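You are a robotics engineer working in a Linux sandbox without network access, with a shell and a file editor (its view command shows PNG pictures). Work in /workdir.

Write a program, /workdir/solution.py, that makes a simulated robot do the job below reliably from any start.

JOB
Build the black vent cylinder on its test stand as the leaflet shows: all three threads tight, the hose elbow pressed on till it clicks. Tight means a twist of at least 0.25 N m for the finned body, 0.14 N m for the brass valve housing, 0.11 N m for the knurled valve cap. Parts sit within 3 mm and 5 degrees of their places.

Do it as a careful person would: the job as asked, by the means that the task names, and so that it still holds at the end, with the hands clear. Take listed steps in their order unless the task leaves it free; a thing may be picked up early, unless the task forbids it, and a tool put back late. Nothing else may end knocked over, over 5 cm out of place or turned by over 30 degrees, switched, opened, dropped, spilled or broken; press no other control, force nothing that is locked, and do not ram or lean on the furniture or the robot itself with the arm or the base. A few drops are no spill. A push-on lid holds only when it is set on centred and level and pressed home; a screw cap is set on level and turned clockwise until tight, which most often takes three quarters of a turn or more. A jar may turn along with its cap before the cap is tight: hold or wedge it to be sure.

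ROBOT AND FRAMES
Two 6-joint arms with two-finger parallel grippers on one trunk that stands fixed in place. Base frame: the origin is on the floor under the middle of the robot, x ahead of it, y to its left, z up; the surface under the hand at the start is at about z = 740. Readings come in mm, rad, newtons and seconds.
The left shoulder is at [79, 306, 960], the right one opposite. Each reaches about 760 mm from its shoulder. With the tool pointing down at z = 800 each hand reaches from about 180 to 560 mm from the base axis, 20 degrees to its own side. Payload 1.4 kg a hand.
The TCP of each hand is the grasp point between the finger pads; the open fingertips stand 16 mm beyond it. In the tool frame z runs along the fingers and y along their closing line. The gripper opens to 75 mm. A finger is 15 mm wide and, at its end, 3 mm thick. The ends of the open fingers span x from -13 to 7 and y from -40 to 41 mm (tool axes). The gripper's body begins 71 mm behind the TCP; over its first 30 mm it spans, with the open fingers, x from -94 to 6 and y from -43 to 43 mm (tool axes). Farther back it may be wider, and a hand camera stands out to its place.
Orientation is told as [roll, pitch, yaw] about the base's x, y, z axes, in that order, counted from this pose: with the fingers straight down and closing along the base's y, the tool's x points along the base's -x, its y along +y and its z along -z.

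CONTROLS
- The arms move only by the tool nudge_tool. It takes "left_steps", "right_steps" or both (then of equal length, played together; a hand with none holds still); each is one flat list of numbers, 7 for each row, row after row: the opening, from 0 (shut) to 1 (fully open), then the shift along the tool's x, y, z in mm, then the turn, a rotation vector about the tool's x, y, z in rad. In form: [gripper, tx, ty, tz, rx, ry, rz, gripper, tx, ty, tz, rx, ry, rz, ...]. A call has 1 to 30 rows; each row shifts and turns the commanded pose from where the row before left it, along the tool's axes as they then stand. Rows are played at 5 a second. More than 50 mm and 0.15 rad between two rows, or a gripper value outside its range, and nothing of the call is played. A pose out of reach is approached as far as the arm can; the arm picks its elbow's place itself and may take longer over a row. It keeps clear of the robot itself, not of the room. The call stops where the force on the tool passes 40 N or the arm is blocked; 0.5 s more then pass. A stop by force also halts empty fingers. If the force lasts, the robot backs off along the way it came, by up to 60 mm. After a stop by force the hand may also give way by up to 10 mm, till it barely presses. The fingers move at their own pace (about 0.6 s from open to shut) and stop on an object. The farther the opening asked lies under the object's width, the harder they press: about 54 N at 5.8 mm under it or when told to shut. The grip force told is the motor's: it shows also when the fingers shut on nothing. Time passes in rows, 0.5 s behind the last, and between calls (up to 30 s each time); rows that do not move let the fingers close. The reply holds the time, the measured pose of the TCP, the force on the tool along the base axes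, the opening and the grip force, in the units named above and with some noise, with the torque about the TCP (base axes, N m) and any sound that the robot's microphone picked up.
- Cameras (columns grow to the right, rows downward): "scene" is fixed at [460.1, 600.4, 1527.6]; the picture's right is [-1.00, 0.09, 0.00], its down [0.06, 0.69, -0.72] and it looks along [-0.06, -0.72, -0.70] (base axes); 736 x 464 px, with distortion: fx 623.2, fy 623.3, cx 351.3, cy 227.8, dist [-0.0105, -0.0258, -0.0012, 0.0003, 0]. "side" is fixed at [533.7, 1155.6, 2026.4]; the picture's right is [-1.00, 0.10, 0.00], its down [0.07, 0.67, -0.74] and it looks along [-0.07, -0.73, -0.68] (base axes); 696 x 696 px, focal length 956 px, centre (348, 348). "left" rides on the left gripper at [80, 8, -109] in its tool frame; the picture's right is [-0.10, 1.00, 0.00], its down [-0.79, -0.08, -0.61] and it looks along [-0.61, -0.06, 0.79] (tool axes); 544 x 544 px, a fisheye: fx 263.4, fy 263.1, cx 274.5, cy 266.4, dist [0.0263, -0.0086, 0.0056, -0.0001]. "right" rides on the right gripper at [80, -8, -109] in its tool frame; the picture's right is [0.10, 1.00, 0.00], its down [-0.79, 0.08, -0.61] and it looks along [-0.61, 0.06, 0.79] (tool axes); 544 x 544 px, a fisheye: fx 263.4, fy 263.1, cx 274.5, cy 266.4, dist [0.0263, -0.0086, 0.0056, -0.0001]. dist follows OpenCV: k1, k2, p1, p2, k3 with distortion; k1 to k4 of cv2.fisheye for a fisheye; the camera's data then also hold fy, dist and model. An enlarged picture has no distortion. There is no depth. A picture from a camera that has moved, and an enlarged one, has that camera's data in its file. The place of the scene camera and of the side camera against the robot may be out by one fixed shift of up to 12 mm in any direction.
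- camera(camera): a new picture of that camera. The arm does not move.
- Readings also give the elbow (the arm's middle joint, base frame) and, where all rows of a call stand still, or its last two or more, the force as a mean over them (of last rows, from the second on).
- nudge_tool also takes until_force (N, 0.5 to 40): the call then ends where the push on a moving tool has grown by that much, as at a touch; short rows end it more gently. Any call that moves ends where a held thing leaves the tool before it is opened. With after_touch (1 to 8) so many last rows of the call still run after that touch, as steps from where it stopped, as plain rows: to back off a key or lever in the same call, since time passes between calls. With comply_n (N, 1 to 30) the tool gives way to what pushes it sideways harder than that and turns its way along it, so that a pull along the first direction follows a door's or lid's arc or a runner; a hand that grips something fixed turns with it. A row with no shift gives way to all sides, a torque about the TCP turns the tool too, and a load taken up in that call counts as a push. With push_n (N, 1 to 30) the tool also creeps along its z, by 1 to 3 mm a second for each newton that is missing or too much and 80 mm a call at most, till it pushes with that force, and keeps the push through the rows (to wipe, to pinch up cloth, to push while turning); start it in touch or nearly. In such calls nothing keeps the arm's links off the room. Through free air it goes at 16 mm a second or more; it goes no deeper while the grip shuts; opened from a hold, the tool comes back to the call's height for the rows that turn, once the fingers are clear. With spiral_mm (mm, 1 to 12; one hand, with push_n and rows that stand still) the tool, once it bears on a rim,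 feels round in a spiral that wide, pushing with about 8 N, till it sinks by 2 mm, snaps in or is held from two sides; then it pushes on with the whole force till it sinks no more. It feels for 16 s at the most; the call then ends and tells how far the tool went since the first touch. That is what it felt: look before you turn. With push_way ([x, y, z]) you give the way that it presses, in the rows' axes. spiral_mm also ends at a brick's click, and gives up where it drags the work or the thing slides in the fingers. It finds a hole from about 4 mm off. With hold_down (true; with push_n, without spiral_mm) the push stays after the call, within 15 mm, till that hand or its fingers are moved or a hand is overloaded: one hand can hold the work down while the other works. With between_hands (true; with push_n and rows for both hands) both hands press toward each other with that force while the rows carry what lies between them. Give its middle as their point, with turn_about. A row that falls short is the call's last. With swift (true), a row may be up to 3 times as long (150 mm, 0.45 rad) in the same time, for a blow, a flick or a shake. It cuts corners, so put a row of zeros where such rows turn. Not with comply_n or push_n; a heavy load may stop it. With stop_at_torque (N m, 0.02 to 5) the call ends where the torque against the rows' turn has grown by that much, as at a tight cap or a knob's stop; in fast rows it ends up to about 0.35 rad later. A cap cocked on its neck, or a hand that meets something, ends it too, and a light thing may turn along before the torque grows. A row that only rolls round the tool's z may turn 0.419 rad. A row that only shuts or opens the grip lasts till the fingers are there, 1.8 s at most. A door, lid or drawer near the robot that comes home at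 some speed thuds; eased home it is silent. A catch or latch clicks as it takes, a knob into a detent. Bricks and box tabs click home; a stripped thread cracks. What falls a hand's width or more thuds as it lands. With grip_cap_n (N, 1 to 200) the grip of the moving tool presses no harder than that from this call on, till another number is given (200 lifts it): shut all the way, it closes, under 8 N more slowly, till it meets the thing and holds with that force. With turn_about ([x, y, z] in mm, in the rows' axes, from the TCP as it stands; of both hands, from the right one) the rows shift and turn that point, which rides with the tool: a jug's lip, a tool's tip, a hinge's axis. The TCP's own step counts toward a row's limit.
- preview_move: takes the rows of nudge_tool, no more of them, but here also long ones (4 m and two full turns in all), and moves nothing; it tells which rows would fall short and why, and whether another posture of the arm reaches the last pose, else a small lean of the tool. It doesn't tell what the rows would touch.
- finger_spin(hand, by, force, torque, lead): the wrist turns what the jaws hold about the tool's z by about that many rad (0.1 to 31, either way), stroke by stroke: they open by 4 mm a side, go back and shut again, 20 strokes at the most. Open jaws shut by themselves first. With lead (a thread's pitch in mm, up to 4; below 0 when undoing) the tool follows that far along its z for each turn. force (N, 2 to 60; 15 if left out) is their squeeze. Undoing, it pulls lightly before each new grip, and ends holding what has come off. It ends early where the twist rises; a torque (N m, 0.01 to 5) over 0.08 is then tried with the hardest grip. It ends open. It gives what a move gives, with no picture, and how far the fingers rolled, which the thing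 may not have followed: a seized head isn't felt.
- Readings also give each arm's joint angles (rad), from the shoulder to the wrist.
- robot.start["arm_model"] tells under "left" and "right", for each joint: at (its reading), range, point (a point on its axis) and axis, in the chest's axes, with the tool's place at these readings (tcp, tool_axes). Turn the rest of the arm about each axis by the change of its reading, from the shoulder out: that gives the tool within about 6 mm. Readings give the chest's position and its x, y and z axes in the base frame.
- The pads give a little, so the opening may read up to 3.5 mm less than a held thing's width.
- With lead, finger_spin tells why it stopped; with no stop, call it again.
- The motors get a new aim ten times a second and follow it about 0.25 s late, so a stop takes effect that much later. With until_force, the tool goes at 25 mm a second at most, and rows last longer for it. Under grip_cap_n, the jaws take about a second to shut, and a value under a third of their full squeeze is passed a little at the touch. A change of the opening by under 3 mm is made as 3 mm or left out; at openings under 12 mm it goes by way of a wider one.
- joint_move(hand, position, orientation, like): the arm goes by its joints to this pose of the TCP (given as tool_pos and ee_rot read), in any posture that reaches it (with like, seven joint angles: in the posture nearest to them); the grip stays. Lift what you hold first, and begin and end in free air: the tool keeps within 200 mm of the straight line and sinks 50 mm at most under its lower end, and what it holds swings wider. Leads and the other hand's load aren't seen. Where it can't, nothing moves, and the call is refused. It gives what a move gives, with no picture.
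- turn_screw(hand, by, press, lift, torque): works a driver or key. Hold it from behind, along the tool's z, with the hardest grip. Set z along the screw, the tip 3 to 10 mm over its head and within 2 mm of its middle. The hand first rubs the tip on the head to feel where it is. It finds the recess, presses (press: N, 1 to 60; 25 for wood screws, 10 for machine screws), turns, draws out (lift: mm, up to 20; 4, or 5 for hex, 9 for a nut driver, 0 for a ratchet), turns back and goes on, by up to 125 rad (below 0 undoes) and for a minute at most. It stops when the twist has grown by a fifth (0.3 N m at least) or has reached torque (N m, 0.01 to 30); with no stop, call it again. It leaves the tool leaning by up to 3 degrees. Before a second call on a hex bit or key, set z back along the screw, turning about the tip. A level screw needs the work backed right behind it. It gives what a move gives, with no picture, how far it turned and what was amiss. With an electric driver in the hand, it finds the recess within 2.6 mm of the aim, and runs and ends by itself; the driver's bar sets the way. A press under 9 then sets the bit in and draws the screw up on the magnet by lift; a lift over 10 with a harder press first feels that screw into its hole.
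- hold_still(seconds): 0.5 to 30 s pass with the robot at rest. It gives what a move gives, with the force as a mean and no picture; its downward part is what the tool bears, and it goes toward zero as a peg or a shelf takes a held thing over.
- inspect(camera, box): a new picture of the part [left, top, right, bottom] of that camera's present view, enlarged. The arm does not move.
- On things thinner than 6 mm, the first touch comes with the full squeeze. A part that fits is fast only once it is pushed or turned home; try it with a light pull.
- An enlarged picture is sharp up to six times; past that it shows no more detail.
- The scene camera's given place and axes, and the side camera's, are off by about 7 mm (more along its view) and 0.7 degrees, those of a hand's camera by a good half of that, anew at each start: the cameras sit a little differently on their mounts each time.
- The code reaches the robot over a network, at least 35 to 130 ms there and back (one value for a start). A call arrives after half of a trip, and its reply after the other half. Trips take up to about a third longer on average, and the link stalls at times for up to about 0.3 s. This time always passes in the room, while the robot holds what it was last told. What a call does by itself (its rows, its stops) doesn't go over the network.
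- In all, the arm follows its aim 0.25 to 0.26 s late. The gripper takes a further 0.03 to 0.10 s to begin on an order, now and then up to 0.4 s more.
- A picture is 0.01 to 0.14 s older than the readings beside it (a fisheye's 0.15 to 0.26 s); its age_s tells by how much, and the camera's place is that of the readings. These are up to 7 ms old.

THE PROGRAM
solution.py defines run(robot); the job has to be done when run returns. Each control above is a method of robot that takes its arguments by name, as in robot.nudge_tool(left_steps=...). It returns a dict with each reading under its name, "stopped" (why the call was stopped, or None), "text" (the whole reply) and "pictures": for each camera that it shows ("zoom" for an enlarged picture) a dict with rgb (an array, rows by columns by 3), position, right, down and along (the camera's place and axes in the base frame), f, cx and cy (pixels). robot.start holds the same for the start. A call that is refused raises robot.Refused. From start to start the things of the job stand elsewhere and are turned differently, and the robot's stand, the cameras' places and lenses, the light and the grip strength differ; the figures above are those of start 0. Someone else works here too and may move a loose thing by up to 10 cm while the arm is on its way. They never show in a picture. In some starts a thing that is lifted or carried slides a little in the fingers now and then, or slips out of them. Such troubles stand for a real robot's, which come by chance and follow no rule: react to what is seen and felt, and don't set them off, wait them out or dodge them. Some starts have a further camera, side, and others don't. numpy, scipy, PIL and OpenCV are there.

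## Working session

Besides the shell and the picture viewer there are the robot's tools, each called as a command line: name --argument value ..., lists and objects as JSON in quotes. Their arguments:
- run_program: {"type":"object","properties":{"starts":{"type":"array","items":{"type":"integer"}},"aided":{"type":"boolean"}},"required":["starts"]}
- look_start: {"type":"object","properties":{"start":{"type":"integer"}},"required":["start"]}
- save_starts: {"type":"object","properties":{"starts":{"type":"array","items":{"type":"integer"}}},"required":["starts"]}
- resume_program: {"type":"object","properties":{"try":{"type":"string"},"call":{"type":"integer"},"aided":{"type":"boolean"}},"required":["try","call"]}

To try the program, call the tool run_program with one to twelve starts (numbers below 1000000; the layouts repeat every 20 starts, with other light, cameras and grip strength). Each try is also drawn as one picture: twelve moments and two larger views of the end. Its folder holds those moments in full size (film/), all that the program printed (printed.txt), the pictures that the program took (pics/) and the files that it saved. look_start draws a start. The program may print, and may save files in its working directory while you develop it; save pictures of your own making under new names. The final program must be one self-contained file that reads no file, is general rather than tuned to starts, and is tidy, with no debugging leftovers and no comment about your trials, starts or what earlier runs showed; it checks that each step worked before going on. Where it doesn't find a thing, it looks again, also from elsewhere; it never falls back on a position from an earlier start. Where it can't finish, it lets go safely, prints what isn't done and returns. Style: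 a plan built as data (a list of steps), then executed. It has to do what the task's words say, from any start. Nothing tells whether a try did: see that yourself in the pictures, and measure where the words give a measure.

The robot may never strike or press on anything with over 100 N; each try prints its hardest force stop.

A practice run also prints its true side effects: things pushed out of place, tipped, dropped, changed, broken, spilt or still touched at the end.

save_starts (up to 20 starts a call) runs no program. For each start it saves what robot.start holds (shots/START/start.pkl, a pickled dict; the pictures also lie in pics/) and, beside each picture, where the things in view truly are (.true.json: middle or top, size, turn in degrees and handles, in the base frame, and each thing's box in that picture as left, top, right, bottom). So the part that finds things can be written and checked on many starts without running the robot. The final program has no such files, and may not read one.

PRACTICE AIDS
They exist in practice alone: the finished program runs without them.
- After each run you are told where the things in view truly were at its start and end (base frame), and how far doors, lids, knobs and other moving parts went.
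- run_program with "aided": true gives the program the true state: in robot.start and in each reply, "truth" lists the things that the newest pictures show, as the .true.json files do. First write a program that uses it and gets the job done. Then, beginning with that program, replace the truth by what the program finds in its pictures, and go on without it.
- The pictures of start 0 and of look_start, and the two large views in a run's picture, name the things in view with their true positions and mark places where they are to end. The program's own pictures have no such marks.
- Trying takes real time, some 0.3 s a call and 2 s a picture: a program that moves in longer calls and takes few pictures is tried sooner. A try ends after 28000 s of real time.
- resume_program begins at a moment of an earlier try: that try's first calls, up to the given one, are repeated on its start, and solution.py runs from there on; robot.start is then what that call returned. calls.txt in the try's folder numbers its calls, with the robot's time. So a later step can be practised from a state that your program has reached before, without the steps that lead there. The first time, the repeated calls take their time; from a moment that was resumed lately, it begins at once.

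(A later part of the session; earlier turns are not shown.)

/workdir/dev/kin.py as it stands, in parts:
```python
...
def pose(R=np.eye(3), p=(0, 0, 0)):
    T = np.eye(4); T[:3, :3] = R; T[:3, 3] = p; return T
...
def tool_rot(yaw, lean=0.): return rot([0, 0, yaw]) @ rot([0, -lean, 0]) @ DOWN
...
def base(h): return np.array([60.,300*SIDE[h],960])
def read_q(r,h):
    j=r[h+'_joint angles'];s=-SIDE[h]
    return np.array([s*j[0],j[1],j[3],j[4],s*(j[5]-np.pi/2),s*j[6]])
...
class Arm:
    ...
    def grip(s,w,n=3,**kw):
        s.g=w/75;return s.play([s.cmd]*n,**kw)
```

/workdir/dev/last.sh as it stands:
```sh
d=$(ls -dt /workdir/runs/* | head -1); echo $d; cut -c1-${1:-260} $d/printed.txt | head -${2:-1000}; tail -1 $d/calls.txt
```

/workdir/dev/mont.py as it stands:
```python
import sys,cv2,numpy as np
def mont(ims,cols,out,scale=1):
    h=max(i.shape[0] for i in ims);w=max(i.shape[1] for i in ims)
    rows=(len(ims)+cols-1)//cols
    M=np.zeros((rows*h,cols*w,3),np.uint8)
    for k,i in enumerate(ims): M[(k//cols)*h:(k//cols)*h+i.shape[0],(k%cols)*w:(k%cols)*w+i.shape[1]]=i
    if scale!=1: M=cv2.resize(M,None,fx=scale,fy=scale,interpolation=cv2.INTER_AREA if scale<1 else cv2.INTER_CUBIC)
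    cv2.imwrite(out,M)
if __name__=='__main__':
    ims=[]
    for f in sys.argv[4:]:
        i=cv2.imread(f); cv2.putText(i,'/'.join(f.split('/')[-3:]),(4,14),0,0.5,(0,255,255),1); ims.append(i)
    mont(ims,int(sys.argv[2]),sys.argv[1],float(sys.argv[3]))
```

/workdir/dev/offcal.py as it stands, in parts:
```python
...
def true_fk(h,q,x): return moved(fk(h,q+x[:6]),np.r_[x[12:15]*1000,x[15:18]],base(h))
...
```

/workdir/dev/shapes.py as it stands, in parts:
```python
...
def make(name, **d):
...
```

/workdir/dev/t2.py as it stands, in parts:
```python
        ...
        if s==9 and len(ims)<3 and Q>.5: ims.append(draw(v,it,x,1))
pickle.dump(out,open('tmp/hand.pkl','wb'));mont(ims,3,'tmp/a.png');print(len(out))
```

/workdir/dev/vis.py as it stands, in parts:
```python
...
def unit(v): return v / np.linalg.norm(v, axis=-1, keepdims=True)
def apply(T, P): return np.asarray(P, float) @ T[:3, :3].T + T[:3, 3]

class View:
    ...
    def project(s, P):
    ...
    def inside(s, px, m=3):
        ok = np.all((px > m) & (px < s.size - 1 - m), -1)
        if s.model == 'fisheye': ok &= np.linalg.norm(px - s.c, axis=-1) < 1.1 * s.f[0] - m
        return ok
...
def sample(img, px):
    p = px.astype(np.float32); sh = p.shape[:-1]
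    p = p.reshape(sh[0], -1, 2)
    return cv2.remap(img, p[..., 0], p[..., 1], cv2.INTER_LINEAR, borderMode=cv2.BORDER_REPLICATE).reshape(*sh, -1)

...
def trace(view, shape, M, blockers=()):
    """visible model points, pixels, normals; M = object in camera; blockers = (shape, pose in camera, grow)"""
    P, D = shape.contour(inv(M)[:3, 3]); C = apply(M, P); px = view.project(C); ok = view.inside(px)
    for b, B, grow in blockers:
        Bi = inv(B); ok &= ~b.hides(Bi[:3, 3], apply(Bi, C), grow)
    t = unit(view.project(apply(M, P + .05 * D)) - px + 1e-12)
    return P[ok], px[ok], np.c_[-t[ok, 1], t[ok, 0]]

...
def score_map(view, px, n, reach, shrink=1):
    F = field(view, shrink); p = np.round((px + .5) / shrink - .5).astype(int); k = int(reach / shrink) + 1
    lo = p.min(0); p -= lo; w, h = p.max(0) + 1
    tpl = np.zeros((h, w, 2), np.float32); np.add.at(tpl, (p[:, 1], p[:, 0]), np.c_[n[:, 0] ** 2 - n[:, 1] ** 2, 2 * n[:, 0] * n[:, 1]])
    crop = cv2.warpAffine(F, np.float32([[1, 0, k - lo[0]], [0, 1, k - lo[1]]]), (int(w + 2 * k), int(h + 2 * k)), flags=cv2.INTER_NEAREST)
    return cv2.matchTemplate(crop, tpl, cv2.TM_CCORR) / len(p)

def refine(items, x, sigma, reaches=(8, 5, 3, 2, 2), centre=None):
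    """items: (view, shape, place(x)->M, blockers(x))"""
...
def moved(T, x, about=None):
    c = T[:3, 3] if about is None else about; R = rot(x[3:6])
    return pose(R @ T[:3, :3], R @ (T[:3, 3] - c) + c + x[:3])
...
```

```bash
cd /workdir; sh dev/last.sh; cat > dev/t5.py <<'E'
import sys,pickle,glob;sys.path.insert(0,'dev')
from shapes import *
from mont import mont
G=pickle.load(open(glob.glob('runs/010*/grip.pkl')[0],'rb'));ims=[]
for ax,sg,w,T,p1,p2 in G:
    v=View(p1);Tc=moved(v.T,np.r_[8.4,-2.1,-8.9,np.radians([-.03,-.65,.46])]);S=2.4
    a=np.arange(-140,110,1/S);b=np.arange(-240,30,1/S) if ax!=2 else np.arange(-135,135,1/S)
    X,Y=np.meshgrid(a,b);P=np.dstack([X,0*X,Y] if ax==1 else [0*X-20,X,Y] if ax==0 else [X,Y,0*X-70])
    im=sample(v.rgb[...,::-1].copy(),v.project(apply(inv(Tc)@T,P)));im=(255*(im/255.)**.6).astype('u1')
    for x in range(-140,110,20): cv2.putText(im,str(x),(int((x+140)*S)-10,12),0,.35,(0,0,255))
    for y in range(-240,140,20):
        cv2.putText(im,str(y),(0,int((y-b[0])*S)+4),0,.35,(0,0,255))
        for x in range(-140,110,20): cv2.circle(im,(int((x+140)*S),int((y-b[0])*S)),1,(0,255,255),-1)
    ims.append(im);print(ax,sg,w)
mont(ims,3,'tmp/a.png')
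E
python3 dev/t5.py
```

```text
/workdir/runs/010_start7
none 1 -1
none 2 -1
85 58.9 s inspect
1 1 20
0 -1 75
0 -1 20
0 1 75
0 1 20
```

View /workdir/tmp/a.png

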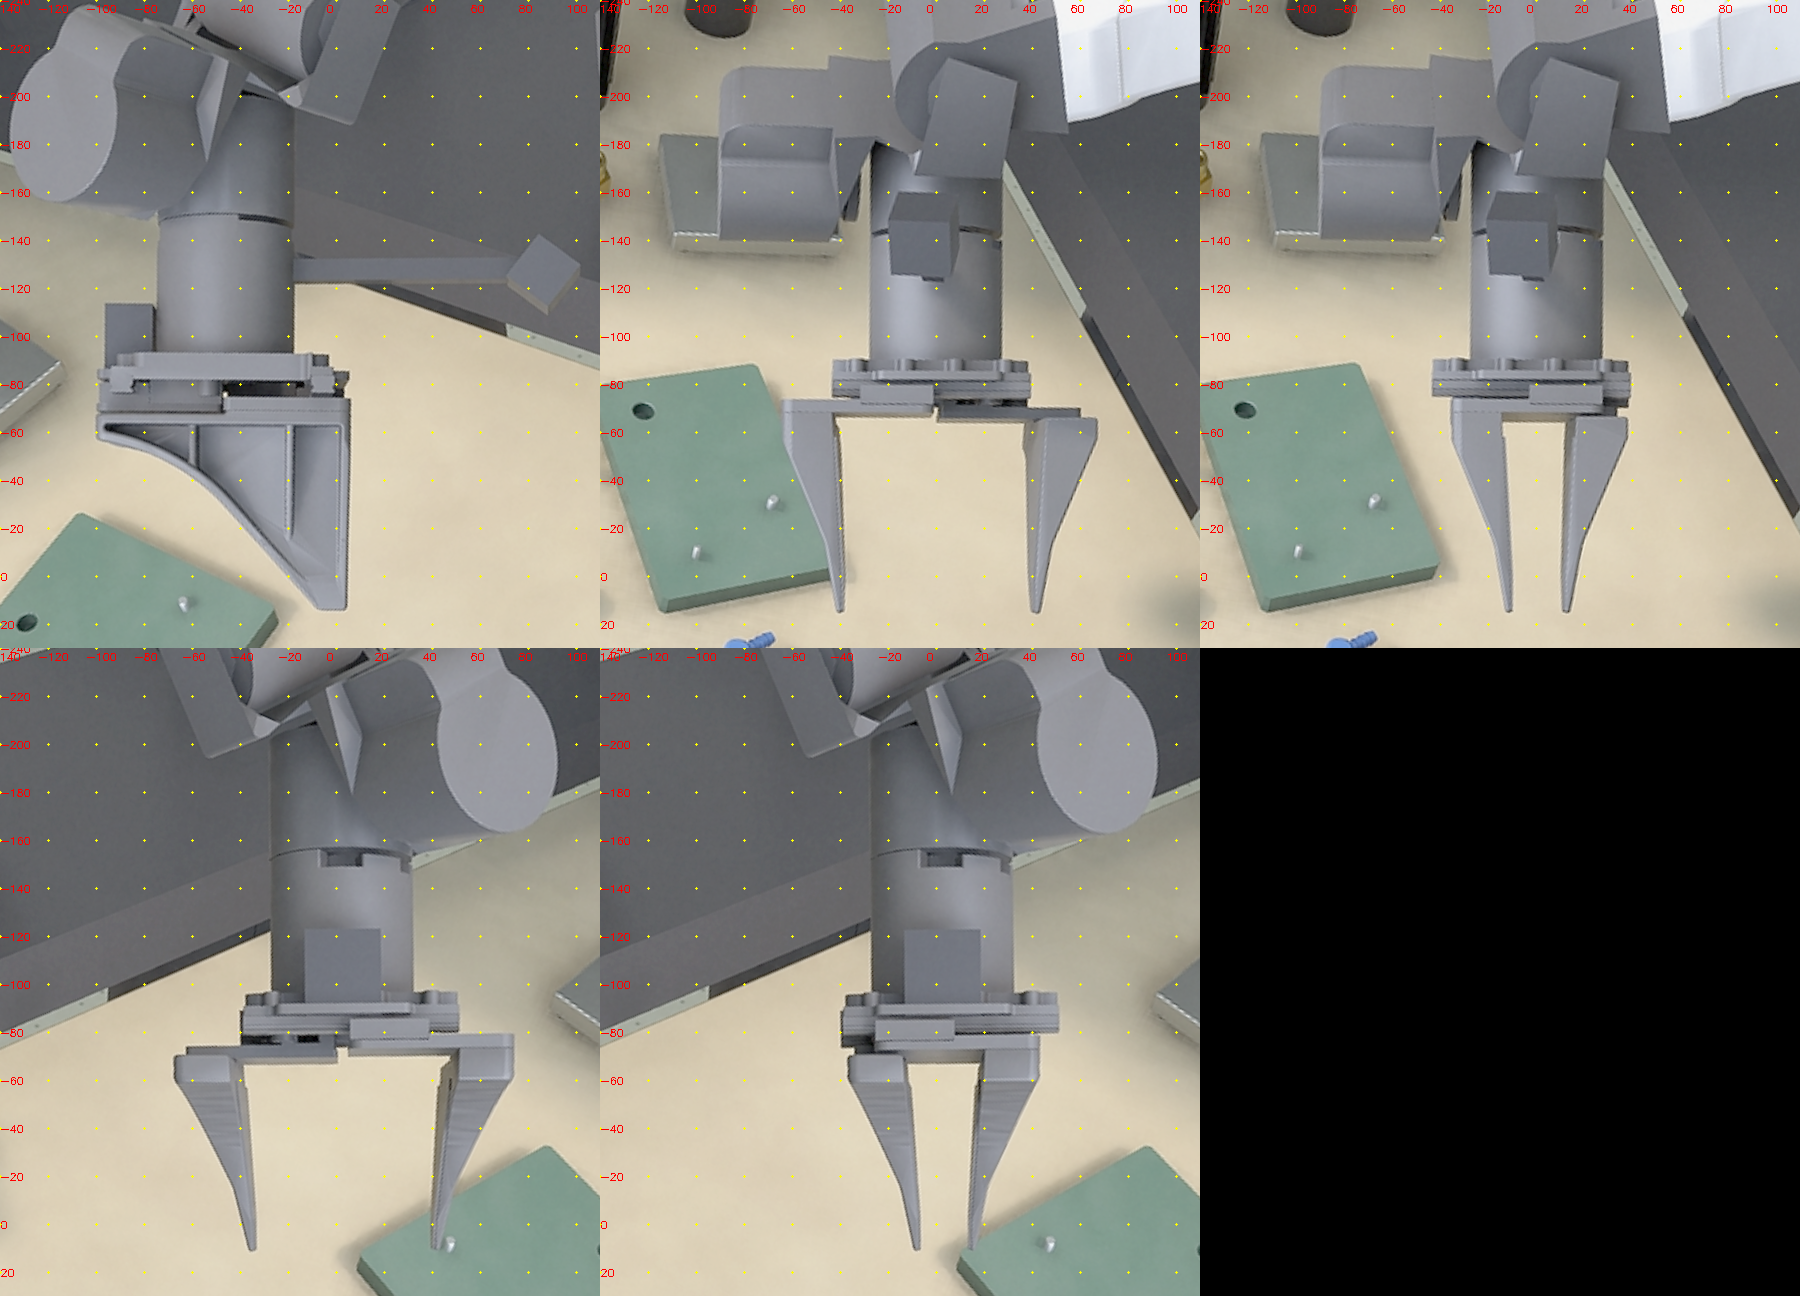

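```bash
cd /workdir; cat > dev/t6.py <<'E'
import sys,pickle,glob;sys.path.insert(0,'dev')
from offcal import *
np.set_printoptions(precision=2,suppress=True,linewidth=190)
L=pickle.load(open(glob.glob('runs/010*/lash.pkl')[0],'rb'));x=pickle.load(open('tmp/offcal.pkl','rb'))[7,'right'];sh=make('cap');h='right';O=pose(p=[628,-142,740])
for j,d,r,pic in L:
    v=View(pic);q=read_q(r,h);T=true_fk(h,q,x)@inv(fk(h,q))@v.T@pose(rot(x[9:12]),x[6:9]*1000);M=inv(T)@O
    P,px,n=trace(v,sh,M);S=score_map(v,px,n,40,1);jj,i=np.unravel_index(S.argmax(),S.shape);sft=(np.array([i,jj])-S.shape[0]//2);M[:2,3]+=sft/v.f*M[2,3]
    y,Q,H=refine([(v,sh,lambda x:moved(M,x),lambda x:())],np.zeros(6),[3,3,.01,.001,.001,.001])
    print(j,d,'%.2f'%Q[0],moved(M,y)[:3,3]-(inv(T)@O)[:3,3],(q-read_q(L[0][2],h))*1000)
E
python3 dev/t6.py
```

```text
0 0.02 0.73 [ 1.17 -0.67 -0.  ] [0. 0. 0. 0. 0. 0.]
0 0 0.74 [-1.81 -1.1  -0.  ] [-15.   2.   2.  -2.  -4.  -2.]
0 -0.02 0.73 [-1.49 -2.96 -0.  ] [-35.   0.  10.  -9.  -2.   0.]
0 0 0.75 [ 1.47 -0.67  0.  ] [-21.   2.   9.  -7.  -2.   0.]
0 0.02 0.75 [ 0.77 -0.69 -0.  ] [ 0.  2. 12. -9. -4.  0.]
0 0 0.72 [-1.63 -0.97 -0.  ] [-15.   2.  14.  -9.  -4.   0.]
0 -0.02 0.74 [-1.48 -1.35 -0.  ] [-36.   2.  12.  -9.  -4.  -2.]
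0 0 0.74 [ 1.2  -0.84 -0.  ] [-21.   2.  12.  -9.  -2.  -2.]
4 0.02 0.72 [ 0.88 -0.72 -0.  ] [-21.   2.  14. -11.  12.   2.]
4 0 0.74 [ 1.38 -1.12  0.  ] [-17.   2.  12. -11.   5.   2.]
4 -0.02 0.73 [ 0.42 -1.06 -0.  ] [-19.   2.  12. -11. -21.   2.]
4 0 0.73 [-0.   -0.78  0.  ] [-19.   2.   5.  -2.  -4.   0.]
4 0.02 0.74 [-0.56 -0.96 -0.  ] [-19.   2.   5.  -4.  12.   0.]
4 0 0.75 [ 0.46 -1.09 -0.  ] [-17.   2.   5.  -4.   0.  -2.]
4 -0.02 0.74 [-0.15 -1.04 -0.  ] [-19.   2.   5.  -4. -21.   0.]
4 0 0.74 [-0.04 -1.   -0.  ] [-19.   2.  10.  -9.  -6.   0.]
5 0.02 0.74 [-0.25 -1.   -0.  ] [-19.   2.  10.  -9.  -6.  16.]
5 0 0.72 [-0.25 -0.9  -0.  ] [-19.   2.  10.  -9.  -4.   7.]
5 -0.02 0.72 [ 0.41 -0.98 -0.  ] [-17.   4.   5.  -4.  -4. -14.]
5 0 0.74 [ 0.71 -0.81 -0.  ] [-15.   4.   7.  -4.  -4.  -3.]
5 0.02 0.75 [ 0.04 -1.17 -0.  ] [-17.   4.   5.  -4.  -4.  12.]
5 0 0.73 [ 0.11 -1.13 -0.  ] [-17.   4.   9.  -7.  -2.   4.]
5 -0.02 0.71 [-0.16 -0.84 -0.  ] [-19.   4.   9.  -7.  -4. -12.]
5 0 0.73 [-0.43 -1.01 -0.  ] [-19.   4.   9.  -7.  -6.  -5.]
3 0.02 0.72 [-0.02 -1.13 -0.  ] [-19.   4.   9.  12.  -4.   0.]
3 0 0.75 [-0.09 -0.85  0.  ] [-17.   4.   7.   0.  -4.   0.]
3 -0.02 0.73 [-0.23 -1.   -0.  ] [-19.   6.   3. -16.  -4.   0.]
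3 0 0.73 [ 0.37 -0.83 -0.  ] [-17.   6.   3.  -4.  -2.   0.]
3 0.02 0.75 [ 0.47 -1.08 -0.  ] [-17.   6.   3.  10.  -2.   0.]
3 0 0.71 [-0.41 -0.96 -0.  ] [-17.   6.   3.   5.  -2.   0.]
3 -0.02 0.74 [ 0.11 -0.85 -0.  ] [-17.   6.   2. -16.  -2.   0.]
3 0 0.73 [ 0.57 -0.86 -0.  ] [-15.   6.   7. -12.  -2.   0.]
```

```bash
cd /workdir; cat > dev/t7.py <<'E'
import sys,pickle,glob;sys.path.insert(0,'dev')
from offcal import *
LIM[:]+=[.08,-.08];LIM[2,0]=.6
for z in (800,945,990,1020):
  print('z',z)
  for r in range(300,720,50):
    row=[]
    for l in (0,10,20,30,40,50,60,70):
        a=0
        while a<130 and ik('right',pose(tool_rot(np.radians(a),np.radians(l)),[60+r,-300,z])) is not None: a+=5
        row.append(max(a-5,0))
    print(' ',r,row)
# platform corners from two cameras
d=pickle.load(open('shots/0/start.pkl','rb'))
def tri(obs):
    A=np.zeros((3,3));b=np.zeros(3)
    for s,c,u in obs:
        v=View(pickle.load(open(f'shots/{s}/start.pkl','rb'))['pictures'][c]);r=unit(v.T[:3,:3]@np.r_[(np.array(u)-v.c)/v.f,1]);N=np.eye(3)-np.outer(r,r);A+=N;b+=N@v.T[:3,3]
    return np.linalg.solve(A,b)
print(tri([(0,'scene',(456,90)),(1,'scene',(394,54)),(17,'scene',(134,62))]),tri([(0,'scene',(456,115)),(1,'scene',(394,84)),(17,'scene',(142,84))]))
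E
python3 dev/t7.py
cat > solution.py <<'E'
import sys;sys.path.insert(0,'/workdir/dev')
from quick import *
def run(robot):
    out={'start':robot.start,'tiles':{}}
    for h in SIDE:
        A=Arm(robot,h);A.jm(pose(tool_rot(SIDE[h]*.5,.6),base(h)+[230*np.cos(.5),230*np.sin(.5)*SIDE[h],110]))
    out['r']={k:v for k,v in A.r.items() if k!='pictures'};tr={t['name']+str(t['centre']):t for t in robot.start['truth']}
    for cam in ('scene','side'):
        if cam not in robot.start['pictures']: continue
        r=robot.camera(camera=cam);c=r['pictures'][cam];tr.update({t['name']+str(t['centre']):t for t in r['truth']});v=View(c);out[cam]=c;out['tiles'][cam]=[]
        G=np.array([(x,y,755) for x in range(220,760,30) for y in range(-600,640,30)],float);C=apply(inv(v.T),G);px=v.project(C);todo=v.inside(px,0)&(C[:,2]>0)
        while todo.any():
            i=np.flatnonzero(todo);i=i[np.argmin(px[i,0]+px[i,1])];k=np.clip(2*C[i,2]/v.f[0],1,6);sz=v.size/k;m=80/k
            best=None
            for a in np.linspace(0,1,5):
                for b in np.linspace(0,1,5):
                    lo=px[i]-m-(sz-2*m)*[a,b];n=todo&np.all((px>=lo+m-1e-3)&(px<=lo+sz-m+1e-3),1)
                    if best is None or n.sum()>best[0].sum(): best=(n,lo)
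            todo&=~best[0];lo=np.clip(best[1],0,v.size-sz-.01)
            out['tiles'][cam].append(robot.inspect(camera=cam,box=[*map(float,lo),*map(float,lo+sz)])['pictures']['zoom'])
        print(cam,len(out['tiles'][cam]),end=' ')
    out['truth']=list(tr.values())
    pickle.dump(out,open('tiles.pkl','wb'))
E
```

```text
z 800
  300 [120, 115, 105, 100, 90, 85, 0, 0]
  350 [120, 115, 105, 100, 95, 85, 80, 0]
  400 [115, 110, 110, 100, 95, 90, 80, 75]
  450 [115, 110, 110, 105, 95, 90, 85, 80]
  500 [0, 110, 110, 100, 90, 85, 85, 80]
  550 [0, 0, 45, 65, 70, 70, 70, 70]
  600 [0, 0, 0, 20, 45, 55, 60, 65]
  650 [0, 0, 0, 0, 0, 35, 45, 55]
  700 [0, 0, 0, 0, 0, 0, 20, 35]
z 945
  300 [120, 115, 105, 100, 90, 85, 75, 70]
  350 [120, 115, 105, 100, 90, 85, 80, 70]
  400 [115, 110, 100, 95, 90, 85, 80, 75]
  450 [0, 80, 85, 80, 80, 80, 75, 75]
  500 [0, 0, 45, 70, 70, 75, 75, 75]
  550 [0, 0, 0, 25, 50, 60, 65, 70]
  600 [0, 0, 0, 0, 20, 45, 55, 60]
  650 [0, 0, 0, 0, 0, 10, 35, 50]
  700 [0, 0, 0, 0, 0, 0, 0, 30]
z 990
  300 [120, 115, 95, 90, 85, 80, 75, 70]
  350 [0, 100, 90, 85, 80, 80, 75, 70]
  400 [0, 70, 80, 80, 80, 75, 75, 70]
  450 [0, 0, 60, 70, 70, 75, 75, 70]
  500 [0, 0, 0, 50, 65, 70, 70, 70]
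  550 [0, 0, 0, 0, 40, 55, 60, 65]
  600 [0, 0, 0, 0, 0, 35, 50, 55]
  650 [0, 0, 0, 0, 0, 0, 30, 45]
  700 [0, 0, 0, 0, 0, 0, 0, 20]
z 1020
  300 [0, 75, 80, 75, 75, 70, 70, 65]
  350 [0, 55, 70, 75, 75, 75, 70, 70]
  400 [0, 0, 60, 70, 70, 70, 70, 70]
  450 [0, 0, 35, 60, 65, 70, 70, 70]
  500 [0, 0, 0, 35, 55, 65, 65, 70]
  550 [0, 0, 0, 0, 30, 50, 55, 65]
  600 [0, 0, 0, 0, 0, 25, 45, 55]
  650 [0, 0, 0, 0, 0, 0, 20, 40]
  700 [0, 0, 0, 0, 0, 0, 0, 10]
[ 156.15471191 -445.98306477  865.47891074] [ 143.77890231 -460.74155722  791.25414974]
```

run_program --starts '[20,21,22,23,24,25,26,27,28,29]' --aided true

```text
start 20: the program ran to its end; ended at 6 s after 35 calls; force stops 0; side effects: none; picture: runs/011_start20/film.png
truly, at the start (base frame, mm): vent test stand middle [360.0, -54.0, 770.0], turned 165.0 degrees; vent sleeve middle [518.0, 75.0, 776.0], turned 121.0 degrees; sealing washer middle [644.0, 138.0, 764.0], turned 157.0 degrees; valve poppet middle [588.0, -150.0, 753.0], turned -18.0 degrees; valve spring middle [457.0, -296.0, 751.0], turned -20.0 degrees; finned body middle [617.0, -85.0, 801.0], turned 22.0 degrees; brass valve housing middle [427.0, -336.0, 759.0], turned -100.0 degrees; knurled valve cap middle [254.0, -459.0, 757.0], turned 27.0 degrees; hose elbow middle [365.0, -198.0, 751.0], turned -123.0 degrees; valve parts board middle [311.0, -318.0, 753.0], turned -135.0 degrees
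truly, at the end (base frame, mm): vent test stand middle [360.0, -54.0, 770.0], turned 165.0 degrees; vent sleeve middle [518.0, 75.0, 776.0], turned 121.0 degrees; sealing washer middle [644.0, 138.0, 764.0], turned 157.0 degrees; valve poppet middle [588.0, -150.0, 753.0], turned -18.0 degrees; valve spring middle [457.0, -296.0, 751.0], turned -20.0 degrees; finned body middle [617.0, -85.0, 801.0], turned 22.0 degrees; brass valve housing middle [427.0, -336.0, 759.0], turned -100.0 degrees; knurled valve cap middle [254.0, -459.0, 757.0], turned 27.0 degrees; hose elbow middle [365.0, -198.0, 751.0], turned -123.0 degrees; valve parts board middle [311.0, -318.0, 753.0], turned -135.0 degrees
scene 16 side 15

start 21: the program ran to its end; ended at 6 s after 37 calls; force stops 0; side effects: none; picture: runs/011_start21/film.png
truly, at the start (base frame, mm): vent test stand middle [503.0, -128.0, 770.0], turned -144.0 degrees; vent sleeve middle [526.0, 24.0, 776.0], turned -47.0 degrees; sealing washer middle [647.0, 86.0, 764.0], turned 119.0 degrees; valve poppet middle [439.0, -325.0, 753.0], turned 8.0 degrees; valve spring middle [466.0, -46.0, 751.0], turned 107.0 degrees; finned body middle [643.0, -156.0, 801.0], turned -165.0 degrees; brass valve housing middle [435.0, 10.0, 759.0], turned 135.0 degrees; knurled valve cap middle [336.0, -131.0, 757.0], turned -111.0 degrees; hose elbow middle [426.0, -377.0, 751.0], turned 1.0 degrees; valve parts board middle [382.0, -247.0, 753.0], turned -135.0 degrees
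truly, at the end (base frame, mm): vent test stand middle [503.0, -128.0, 770.0], turned -144.0 degrees; vent sleeve middle [526.0, 24.0, 776.0], turned -47.0 degrees; sealing washer middle [647.0, 86.0, 764.0], turned 119.0 degrees; valve poppet middle [439.0, -325.0, 753.0], turned 8.0 degrees; valve spring middle [466.0, -46.0, 751.0], turned 107.0 degrees; finned body middle [643.0, -156.0, 801.0], turned -165.0 degrees; brass valve housing middle [435.0, 10.0, 759.0], turned 135.0 degrees; knurled valve cap middle [336.0, -131.0, 757.0], turned -111.0 degrees; hose elbow middle [426.0, -377.0, 751.0], turned 1.0 degrees; valve parts board middle [382.0, -247.0, 753.0], turned -135.0 degrees
scene 18 side 15

start 22: the program ran to its end; ended at 6 s after 35 calls; force stops 0; side effects: none; picture: runs/011_start22/film.png
truly, at the start (base frame, mm): vent test stand middle [472.0, -117.0, 770.0], turned 89.0 degrees; vent sleeve middle [467.0, 103.0, 776.0], turned -104.0 degrees; sealing washer middle [568.0, 77.0, 764.0], turned 180.0 degrees; valve poppet middle [465.0, -36.0, 753.0], turned -163.0 degrees; valve spring middle [613.0, -320.0, 751.0], turned 174.0 degrees; finned body middle [588.0, -74.0, 801.0], turned -151.0 degrees; brass valve housing middle [491.0, 37.0, 759.0], turned 173.0 degrees; knurled valve cap middle [610.0, -281.0, 757.0], turned 124.0 degrees; hose elbow middle [376.0, -292.0, 751.0], turned -154.0 degrees; black coax plug middle [469.0, 397.0, 747.0], turned -90.0 degrees; black coax plug middle [469.0, 453.0, 747.0], turned -90.0 degrees; white coax plug middle [469.0, 487.0, 747.0], turned -90.0 degrees; white coax plug middle [469.0, 543.0, 747.0], turned -90.0 degrees; valve parts board middle [495.0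, -305.0, 753.0], turned -90.0 degrees; black coax lead middle [585.0, 424.0, 743.0]; white coax lead middle [585.0, 514.0, 743.0]
truly, at the end (base frame, mm): vent test stand middle [472.0, -117.0, 770.0], turned 89.0 degrees; vent sleeve middle [467.0, 103.0, 776.0], turned -104.0 degrees; sealing washer middle [568.0, 77.0, 764.0], turned 180.0 degrees; valve poppet middle [465.0, -36.0, 753.0], turned -163.0 degrees; valve spring middle [613.0, -320.0, 751.0], turned 174.0 degrees; finned body middle [588.0, -74.0, 801.0], turned -151.0 degrees; brass valve housing middle [491.0, 37.0, 759.0], turned 173.0 degrees; knurled valve cap middle [610.0, -281.0, 757.0], turned 124.0 degrees; hose elbow middle [376.0, -292.0, 751.0], turned -154.0 degrees; black coax plug middle [469.0, 397.0, 747.0], turned -90.0 degrees; black coax plug middle [469.0, 453.0, 747.0], turned -90.0 degrees; white coax plug middle [469.0, 487.0, 747.0], turned -90.0 degrees; white coax plug middle [469.0, 543.0, 747.0], turned -90.0 degrees; valve parts board middle [495.0, -305.0, 753.0], turned -90.0 degrees
scene 19 side 12

start 23: the program ran to its end; ended at 5 s after 38 calls; force stops 0; side effects: none; picture: runs/011_start23/film.png
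truly, at the start (base frame, mm): vent test stand middle [665.0, -109.0, 770.0], turned 71.0 degrees; vent sleeve middle [355.0, -213.0, 776.0], turned -13.0 degrees; sealing washer middle [463.0, 69.0, 764.0], turned -170.0 degrees; valve poppet middle [506.0, -532.0, 753.0], turned 172.0 degrees; valve spring middle [462.0, -237.0, 751.0], turned 73.0 degrees; finned body middle [624.0, 26.0, 801.0], turned -11.0 degrees; brass valve housing middle [475.0, -132.0, 759.0], turned -149.0 degrees; knurled valve cap middle [572.0, -240.0, 757.0], turned 12.0 degrees; hose elbow middle [665.0, -233.0, 751.0], turned -168.0 degrees; washer rest middle [463.0, 69.0, 753.0], turned -80.0 degrees; valve parts board middle [545.0, -405.0, 753.0], turned -90.0 degrees; black coax plug middle [519.0, 297.0, 747.0], turned -90.0 degrees; black coax plug middle [519.0, 353.0, 747.0], turned -90.0 degrees; white coax plug middle [519.0, 387.0, 747.0], turned -90.0 degrees
truly, at the end (base frame, mm): vent test stand middle [665.0, -109.0, 770.0], turned 71.0 degrees; vent sleeve middle [355.0, -213.0, 776.0], turned -13.0 degrees; sealing washer middle [463.0, 69.0, 764.0], turned -170.0 degrees; valve poppet middle [506.0, -532.0, 753.0], turned 172.0 degrees; valve spring middle [462.0, -237.0, 751.0], turned 73.0 degrees; finned body middle [624.0, 26.0, 801.0], turned -11.0 degrees; brass valve housing middle [475.0, -132.0, 759.0], turned -149.0 degrees; knurled valve cap middle [572.0, -240.0, 757.0], turned 12.0 degrees; hose elbow middle [665.0, -233.0, 751.0], turned -168.0 degrees; white coax plug middle [519.0, 387.0, 747.0], turned -90.0 degrees; white coax plug middle [519.0, 443.0, 747.0], turned -90.0 degrees; black coax plug middle [519.0, 353.0, 747.0], turned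 -90.0 degrees; valve parts board middle [545.0, -405.0, 753.0], turned -90.0 degrees; black coax plug middle [519.0, 297.0, 747.0], turned -90.0 degrees
scene 20 side 14

start 24: the program ran to its end; ended at 7 s after 37 calls; force stops 0; side effects: none; picture: runs/011_start24/film.png
truly, at the start (base frame, mm): vent test stand middle [679.0, -103.0, 770.0], turned -120.0 degrees; vent sleeve middle [534.0, -57.0, 776.0], turned 58.0 degrees; sealing washer middle [734.0, 190.0, 764.0], turned 151.0 degrees; valve poppet middle [361.0, -97.0, 753.0], turned -158.0 degrees; valve spring middle [436.0, -64.0, 751.0], turned 2.0 degrees; finned body middle [477.0, 36.0, 801.0], turned -39.0 degrees; brass valve housing middle [339.0, -153.0, 759.0], turned 116.0 degrees; knurled valve cap middle [489.0, -305.0, 757.0], turned 155.0 degrees; hose elbow middle [421.0, -328.0, 751.0], turned -142.0 degrees; valve parts board middle [382.0, -247.0, 753.0], turned -135.0 degrees
truly, at the end (base frame, mm): vent test stand middle [679.0, -103.0, 770.0], turned -120.0 degrees; vent sleeve middle [534.0, -57.0, 776.0], turned 58.0 degrees; sealing washer middle [734.0, 190.0, 764.0], turned 151.0 degrees; valve poppet middle [361.0, -97.0, 753.0], turned -158.0 degrees; valve spring middle [436.0, -64.0, 751.0], turned 2.0 degrees; finned body middle [477.0, 36.0, 801.0], turned -39.0 degrees; brass valve housing middle [339.0, -153.0, 759.0], turned 116.0 degrees; knurled valve cap middle [489.0, -305.0, 757.0], turned 155.0 degrees; hose elbow middle [421.0, -328.0, 751.0], turned -142.0 degrees; valve parts board middle [382.0, -247.0, 753.0], turned -135.0 degrees
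scene 21 side 12

start 25: the program ran to its end; ended at 6 s after 34 calls; force stops 0; side effects: none; picture: runs/011_start25/film.png
truly, at the start (base frame, mm): vent test stand middle [367.0, 144.0, 770.0], turned 85.0 degrees; vent sleeve middle [531.0, 97.0, 776.0], turned 13.0 degrees; sealing washer middle [362.0, 294.0, 764.0], turned -146.0 degrees; valve poppet middle [458.0, 63.0, 753.0], turned -139.0 degrees; valve spring middle [554.0, -171.0, 751.0], turned 112.0 degrees; finned body middle [223.0, 202.0, 801.0], turned -37.0 degrees; brass valve housing middle [504.0, 223.0, 759.0], turned 146.0 degrees; knurled valve cap middle [557.0, -48.0, 757.0], turned 160.0 degrees; hose elbow middle [554.0, -218.0, 751.0], turned 84.0 degrees; washer rest middle [362.0, 294.0, 753.0], turned -56.0 degrees; valve parts board middle [445.0, -155.0, 753.0], turned -90.0 degrees; black coax plug middle [419.0, 547.0, 747.0], turned -90.0 degrees; black coax plug middle [420.0, 603.0, 747.0], turned -90.0 degrees; vent leaflet middle [722.0, 48.0, 873.0], turned -94.0 degrees
truly, at the end (base frame, mm): vent test stand middle [367.0, 144.0, 770.0], turned 85.0 degrees; vent sleeve middle [531.0, 97.0, 776.0], turned 13.0 degrees; sealing washer middle [362.0, 294.0, 764.0], turned -146.0 degrees; valve poppet middle [458.0, 63.0, 753.0], turned -139.0 degrees; valve spring middle [554.0, -171.0, 751.0], turned 112.0 degrees; finned body middle [223.0, 202.0, 801.0], turned -37.0 degrees; brass valve housing middle [504.0, 223.0, 759.0], turned 146.0 degrees; knurled valve cap middle [557.0, -48.0, 757.0], turned 160.0 degrees; hose elbow middle [554.0, -218.0, 751.0], turned 84.0 degrees; washer rest middle [362.0, 294.0, 753.0], turned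 -56.0 degrees; black coax plug middle [419.0, 547.0, 747.0], turned -90.0 degrees; black coax plug middle [420.0, 603.0, 747.0], turned -90.0 degrees; white coax plug middle [420.0, 637.0, 747.0], turned -90.0 degrees; valve parts board middle [445.0, -155.0, 753.0], turned -90.0 degrees
scene 16 side 14

start 26: the program ran to its end; ended at 7 s after 33 calls; force stops 0; side effects: none; picture: runs/011_start26/film.png
truly, at the start (base frame, mm): vent test stand middle [537.0, 75.0, 770.0], turned -76.0 degrees; vent sleeve middle [378.0, 184.0, 776.0], turned 22.0 degrees; sealing washer middle [481.0, 463.0, 764.0], turned 158.0 degrees; valve poppet middle [535.0, 190.0, 753.0], turned -160.0 degrees; valve spring middle [449.0, -225.0, 751.0], turned 116.0 degrees; finned body middle [536.0, 253.0, 801.0], turned -109.0 degrees; brass valve housing middle [624.0, -92.0, 759.0], turned 47.0 degrees; knurled valve cap middle [461.0, 223.0, 757.0], turned 123.0 degrees; hose elbow middle [421.0, 16.0, 751.0], turned -114.0 degrees; valve parts board middle [445.0, -105.0, 753.0], turned -90.0 degrees; washer rest middle [481.0, 463.0, 753.0], turned -112.0 degrees; vent leaflet middle [723.0, 220.0, 873.0], turned -92.0 degrees
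truly, at the end (base frame, mm): vent test stand middle [537.0, 75.0, 770.0], turned -76.0 degrees; vent sleeve middle [378.0, 184.0, 776.0], turned 22.0 degrees; sealing washer middle [481.0, 463.0, 764.0], turned 158.0 degrees; valve poppet middle [535.0, 190.0, 753.0], turned -160.0 degrees; valve spring middle [449.0, -225.0, 751.0], turned 116.0 degrees; finned body middle [536.0, 253.0, 801.0], turned -109.0 degrees; brass valve housing middle [624.0, -92.0, 759.0], turned 47.0 degrees; knurled valve cap middle [461.0, 223.0, 757.0], turned 123.0 degrees; hose elbow middle [421.0, 16.0, 751.0], turned -114.0 degrees; washer rest middle [481.0, 463.0, 753.0], turned -112.0 degrees; black coax plug middle [420.0, 597.0, 747.0], turned -90.0 degrees; black coax plug middle [420.0, 653.0, 747.0], turned -90.0 degrees
scene 16 side 13

start 27: the program ran to its end; ended at 7 s after 40 calls; force stops 0; side effects: none; picture: runs/011_start27/film.png
truly, at the start (base frame, mm): vent test stand middle [344.0, 128.0, 770.0], turned -169.0 degrees; vent sleeve middle [301.0, 334.0, 776.0], turned -4.0 degrees; sealing washer middle [510.0, 436.0, 764.0], turned 178.0 degrees; valve poppet middle [562.0, 93.0, 753.0], turned 1.0 degrees; valve spring middle [528.0, -76.0, 751.0], turned -49.0 degrees; finned body middle [439.0, 256.0, 801.0], turned -79.0 degrees; brass valve housing middle [454.0, 149.0, 759.0], turned 175.0 degrees; knurled valve cap middle [560.0, -163.0, 757.0], turned -164.0 degrees; hose elbow middle [462.0, -227.0, 751.0], turned 165.0 degrees; valve parts board middle [445.0, -105.0, 753.0], turned -90.0 degrees; washer rest middle [510.0, 436.0, 753.0], turned -92.0 degrees; vent leaflet middle [729.0, 143.0, 873.0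], turned -84.0 degrees
truly, at the end (base frame, mm): vent test stand middle [344.0, 128.0, 770.0], turned -169.0 degrees; vent sleeve middle [301.0, 334.0, 776.0], turned -4.0 degrees; sealing washer middle [510.0, 436.0, 764.0], turned 178.0 degrees; valve poppet middle [562.0, 93.0, 753.0], turned 1.0 degrees; valve spring middle [528.0, -76.0, 751.0], turned -49.0 degrees; finned body middle [439.0, 256.0, 801.0], turned -79.0 degrees; brass valve housing middle [454.0, 149.0, 759.0], turned 175.0 degrees; knurled valve cap middle [560.0, -163.0, 757.0], turned -164.0 degrees; hose elbow middle [462.0, -227.0, 751.0], turned 165.0 degrees; black coax plug middle [419.0, 597.0, 747.0], turned -90.0 degrees; washer rest middle [510.0, 436.0, 753.0], turned -92.0 degrees; black coax plug middle [419.0, 653.0, 747.0], turned -90.0 degrees
scene 22 side 14

start 28: the program ran to its end; ended at 8 s after 45 calls; force stops 0; side effects: none; picture: runs/011_start28/film.png
truly, at the start (base frame, mm): vent test stand middle [479.0, 200.0, 770.0], turned -68.0 degrees; vent sleeve middle [236.0, 128.0, 776.0], turned 76.0 degrees; sealing washer middle [428.0, 409.0, 764.0], turned 172.0 degrees; valve poppet middle [345.0, 125.0, 753.0], turned 107.0 degrees; valve spring middle [543.0, -168.0, 751.0], turned 155.0 degrees; finned body middle [430.0, 510.0, 801.0], turned -128.0 degrees; brass valve housing middle [546.0, 4.0, 759.0], turned 115.0 degrees; knurled valve cap middle [449.0, 63.0, 757.0], turned -31.0 degrees; hose elbow middle [312.0, 37.0, 751.0], turned -158.0 degrees; valve parts board middle [445.0, -105.0, 753.0], turned -90.0 degrees; washer rest middle [428.0, 409.0, 753.0], turned -98.0 degrees; black coax plug middle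 [420.0, 597.0, 747.0], turned -90.0 degrees; vent leaflet middle [708.0, 112.0, 873.0], turned -83.0 degrees
truly, at the end (base frame, mm): vent test stand middle [479.0, 200.0, 770.0], turned -68.0 degrees; vent sleeve middle [236.0, 128.0, 776.0], turned 76.0 degrees; sealing washer middle [428.0, 409.0, 764.0], turned 172.0 degrees; valve poppet middle [345.0, 125.0, 753.0], turned 107.0 degrees; valve spring middle [543.0, -168.0, 751.0], turned 155.0 degrees; finned body middle [430.0, 510.0, 801.0], turned -128.0 degrees; brass valve housing middle [546.0, 4.0, 759.0], turned 115.0 degrees; knurled valve cap middle [449.0, 63.0, 757.0], turned -31.0 degrees; hose elbow middle [312.0, 37.0, 751.0], turned -158.0 degrees; washer rest middle [428.0, 409.0, 753.0], turned -98.0 degrees; black coax plug middle [420.0, 597.0, 747.0], turned -90.0 degrees; black coax plug middle [420.0, 653.0, 747.0], turned -90.0 degrees
scene 23 side 18

start 29: the program ran to its end; ended at 8 s after 47 calls; force stops 0; side effects: none; picture: runs/011_start29/film.png
truly, at the start (base frame, mm): vent test stand middle [481.0, 13.0, 770.0], turned -74.0 degrees; vent sleeve middle [261.0, 164.0, 776.0], turned -89.0 degrees; sealing washer middle [455.0, 336.0, 764.0], turned 156.0 degrees; valve poppet middle [570.0, 44.0, 753.0], turned -118.0 degrees; valve spring middle [351.0, 56.0, 751.0], turned 10.0 degrees; finned body middle [552.0, 349.0, 801.0], turned -131.0 degrees; brass valve housing middle [477.0, 147.0, 759.0], turned 113.0 degrees; knurled valve cap middle [343.0, -256.0, 757.0], turned -64.0 degrees; hose elbow middle [539.0, -285.0, 751.0], turned -108.0 degrees; valve parts board middle [445.0, -205.0, 753.0], turned -90.0 degrees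; washer rest middle [455.0, 336.0, 753.0], turned -114.0 degrees; black coax plug middle [419.0, 497.0, 747.0], turned -90.0 degrees
truly, at the end (base frame, mm): vent test stand middle [481.0, 13.0, 770.0], turned -74.0 degrees; vent sleeve middle [261.0, 164.0, 776.0], turned -89.0 degrees; sealing washer middle [455.0, 336.0, 764.0], turned 156.0 degrees; valve poppet middle [570.0, 44.0, 753.0], turned -118.0 degrees; valve spring middle [351.0, 56.0, 751.0], turned 10.0 degrees; finned body middle [552.0, 349.0, 801.0], turned -131.0 degrees; brass valve housing middle [477.0, 147.0, 759.0], turned 113.0 degrees; knurled valve cap middle [343.0, -256.0, 757.0], turned -64.0 degrees; hose elbow middle [539.0, -285.0, 751.0], turned -108.0 degrees; black coax plug middle [419.0, 497.0, 747.0], turned -90.0 degrees; black coax plug middle [419.0, 553.0, 747.0], turned -90.0 degrees; washer rest middle [455.0, 336.0, 753.0], turned -114.0 degrees; white coax plug middle [420.0, 587.0, 747.0], turned -90.0 degrees; valve parts board middle [445.0, -205.0, 753.0], turned -90.0 degrees; white coax plug middle [420.0, 643.0, 747.0], turned -90.0 degrees; black coax lead middle [535.0, 525.0, 743.0]
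scene 30 side 13
```

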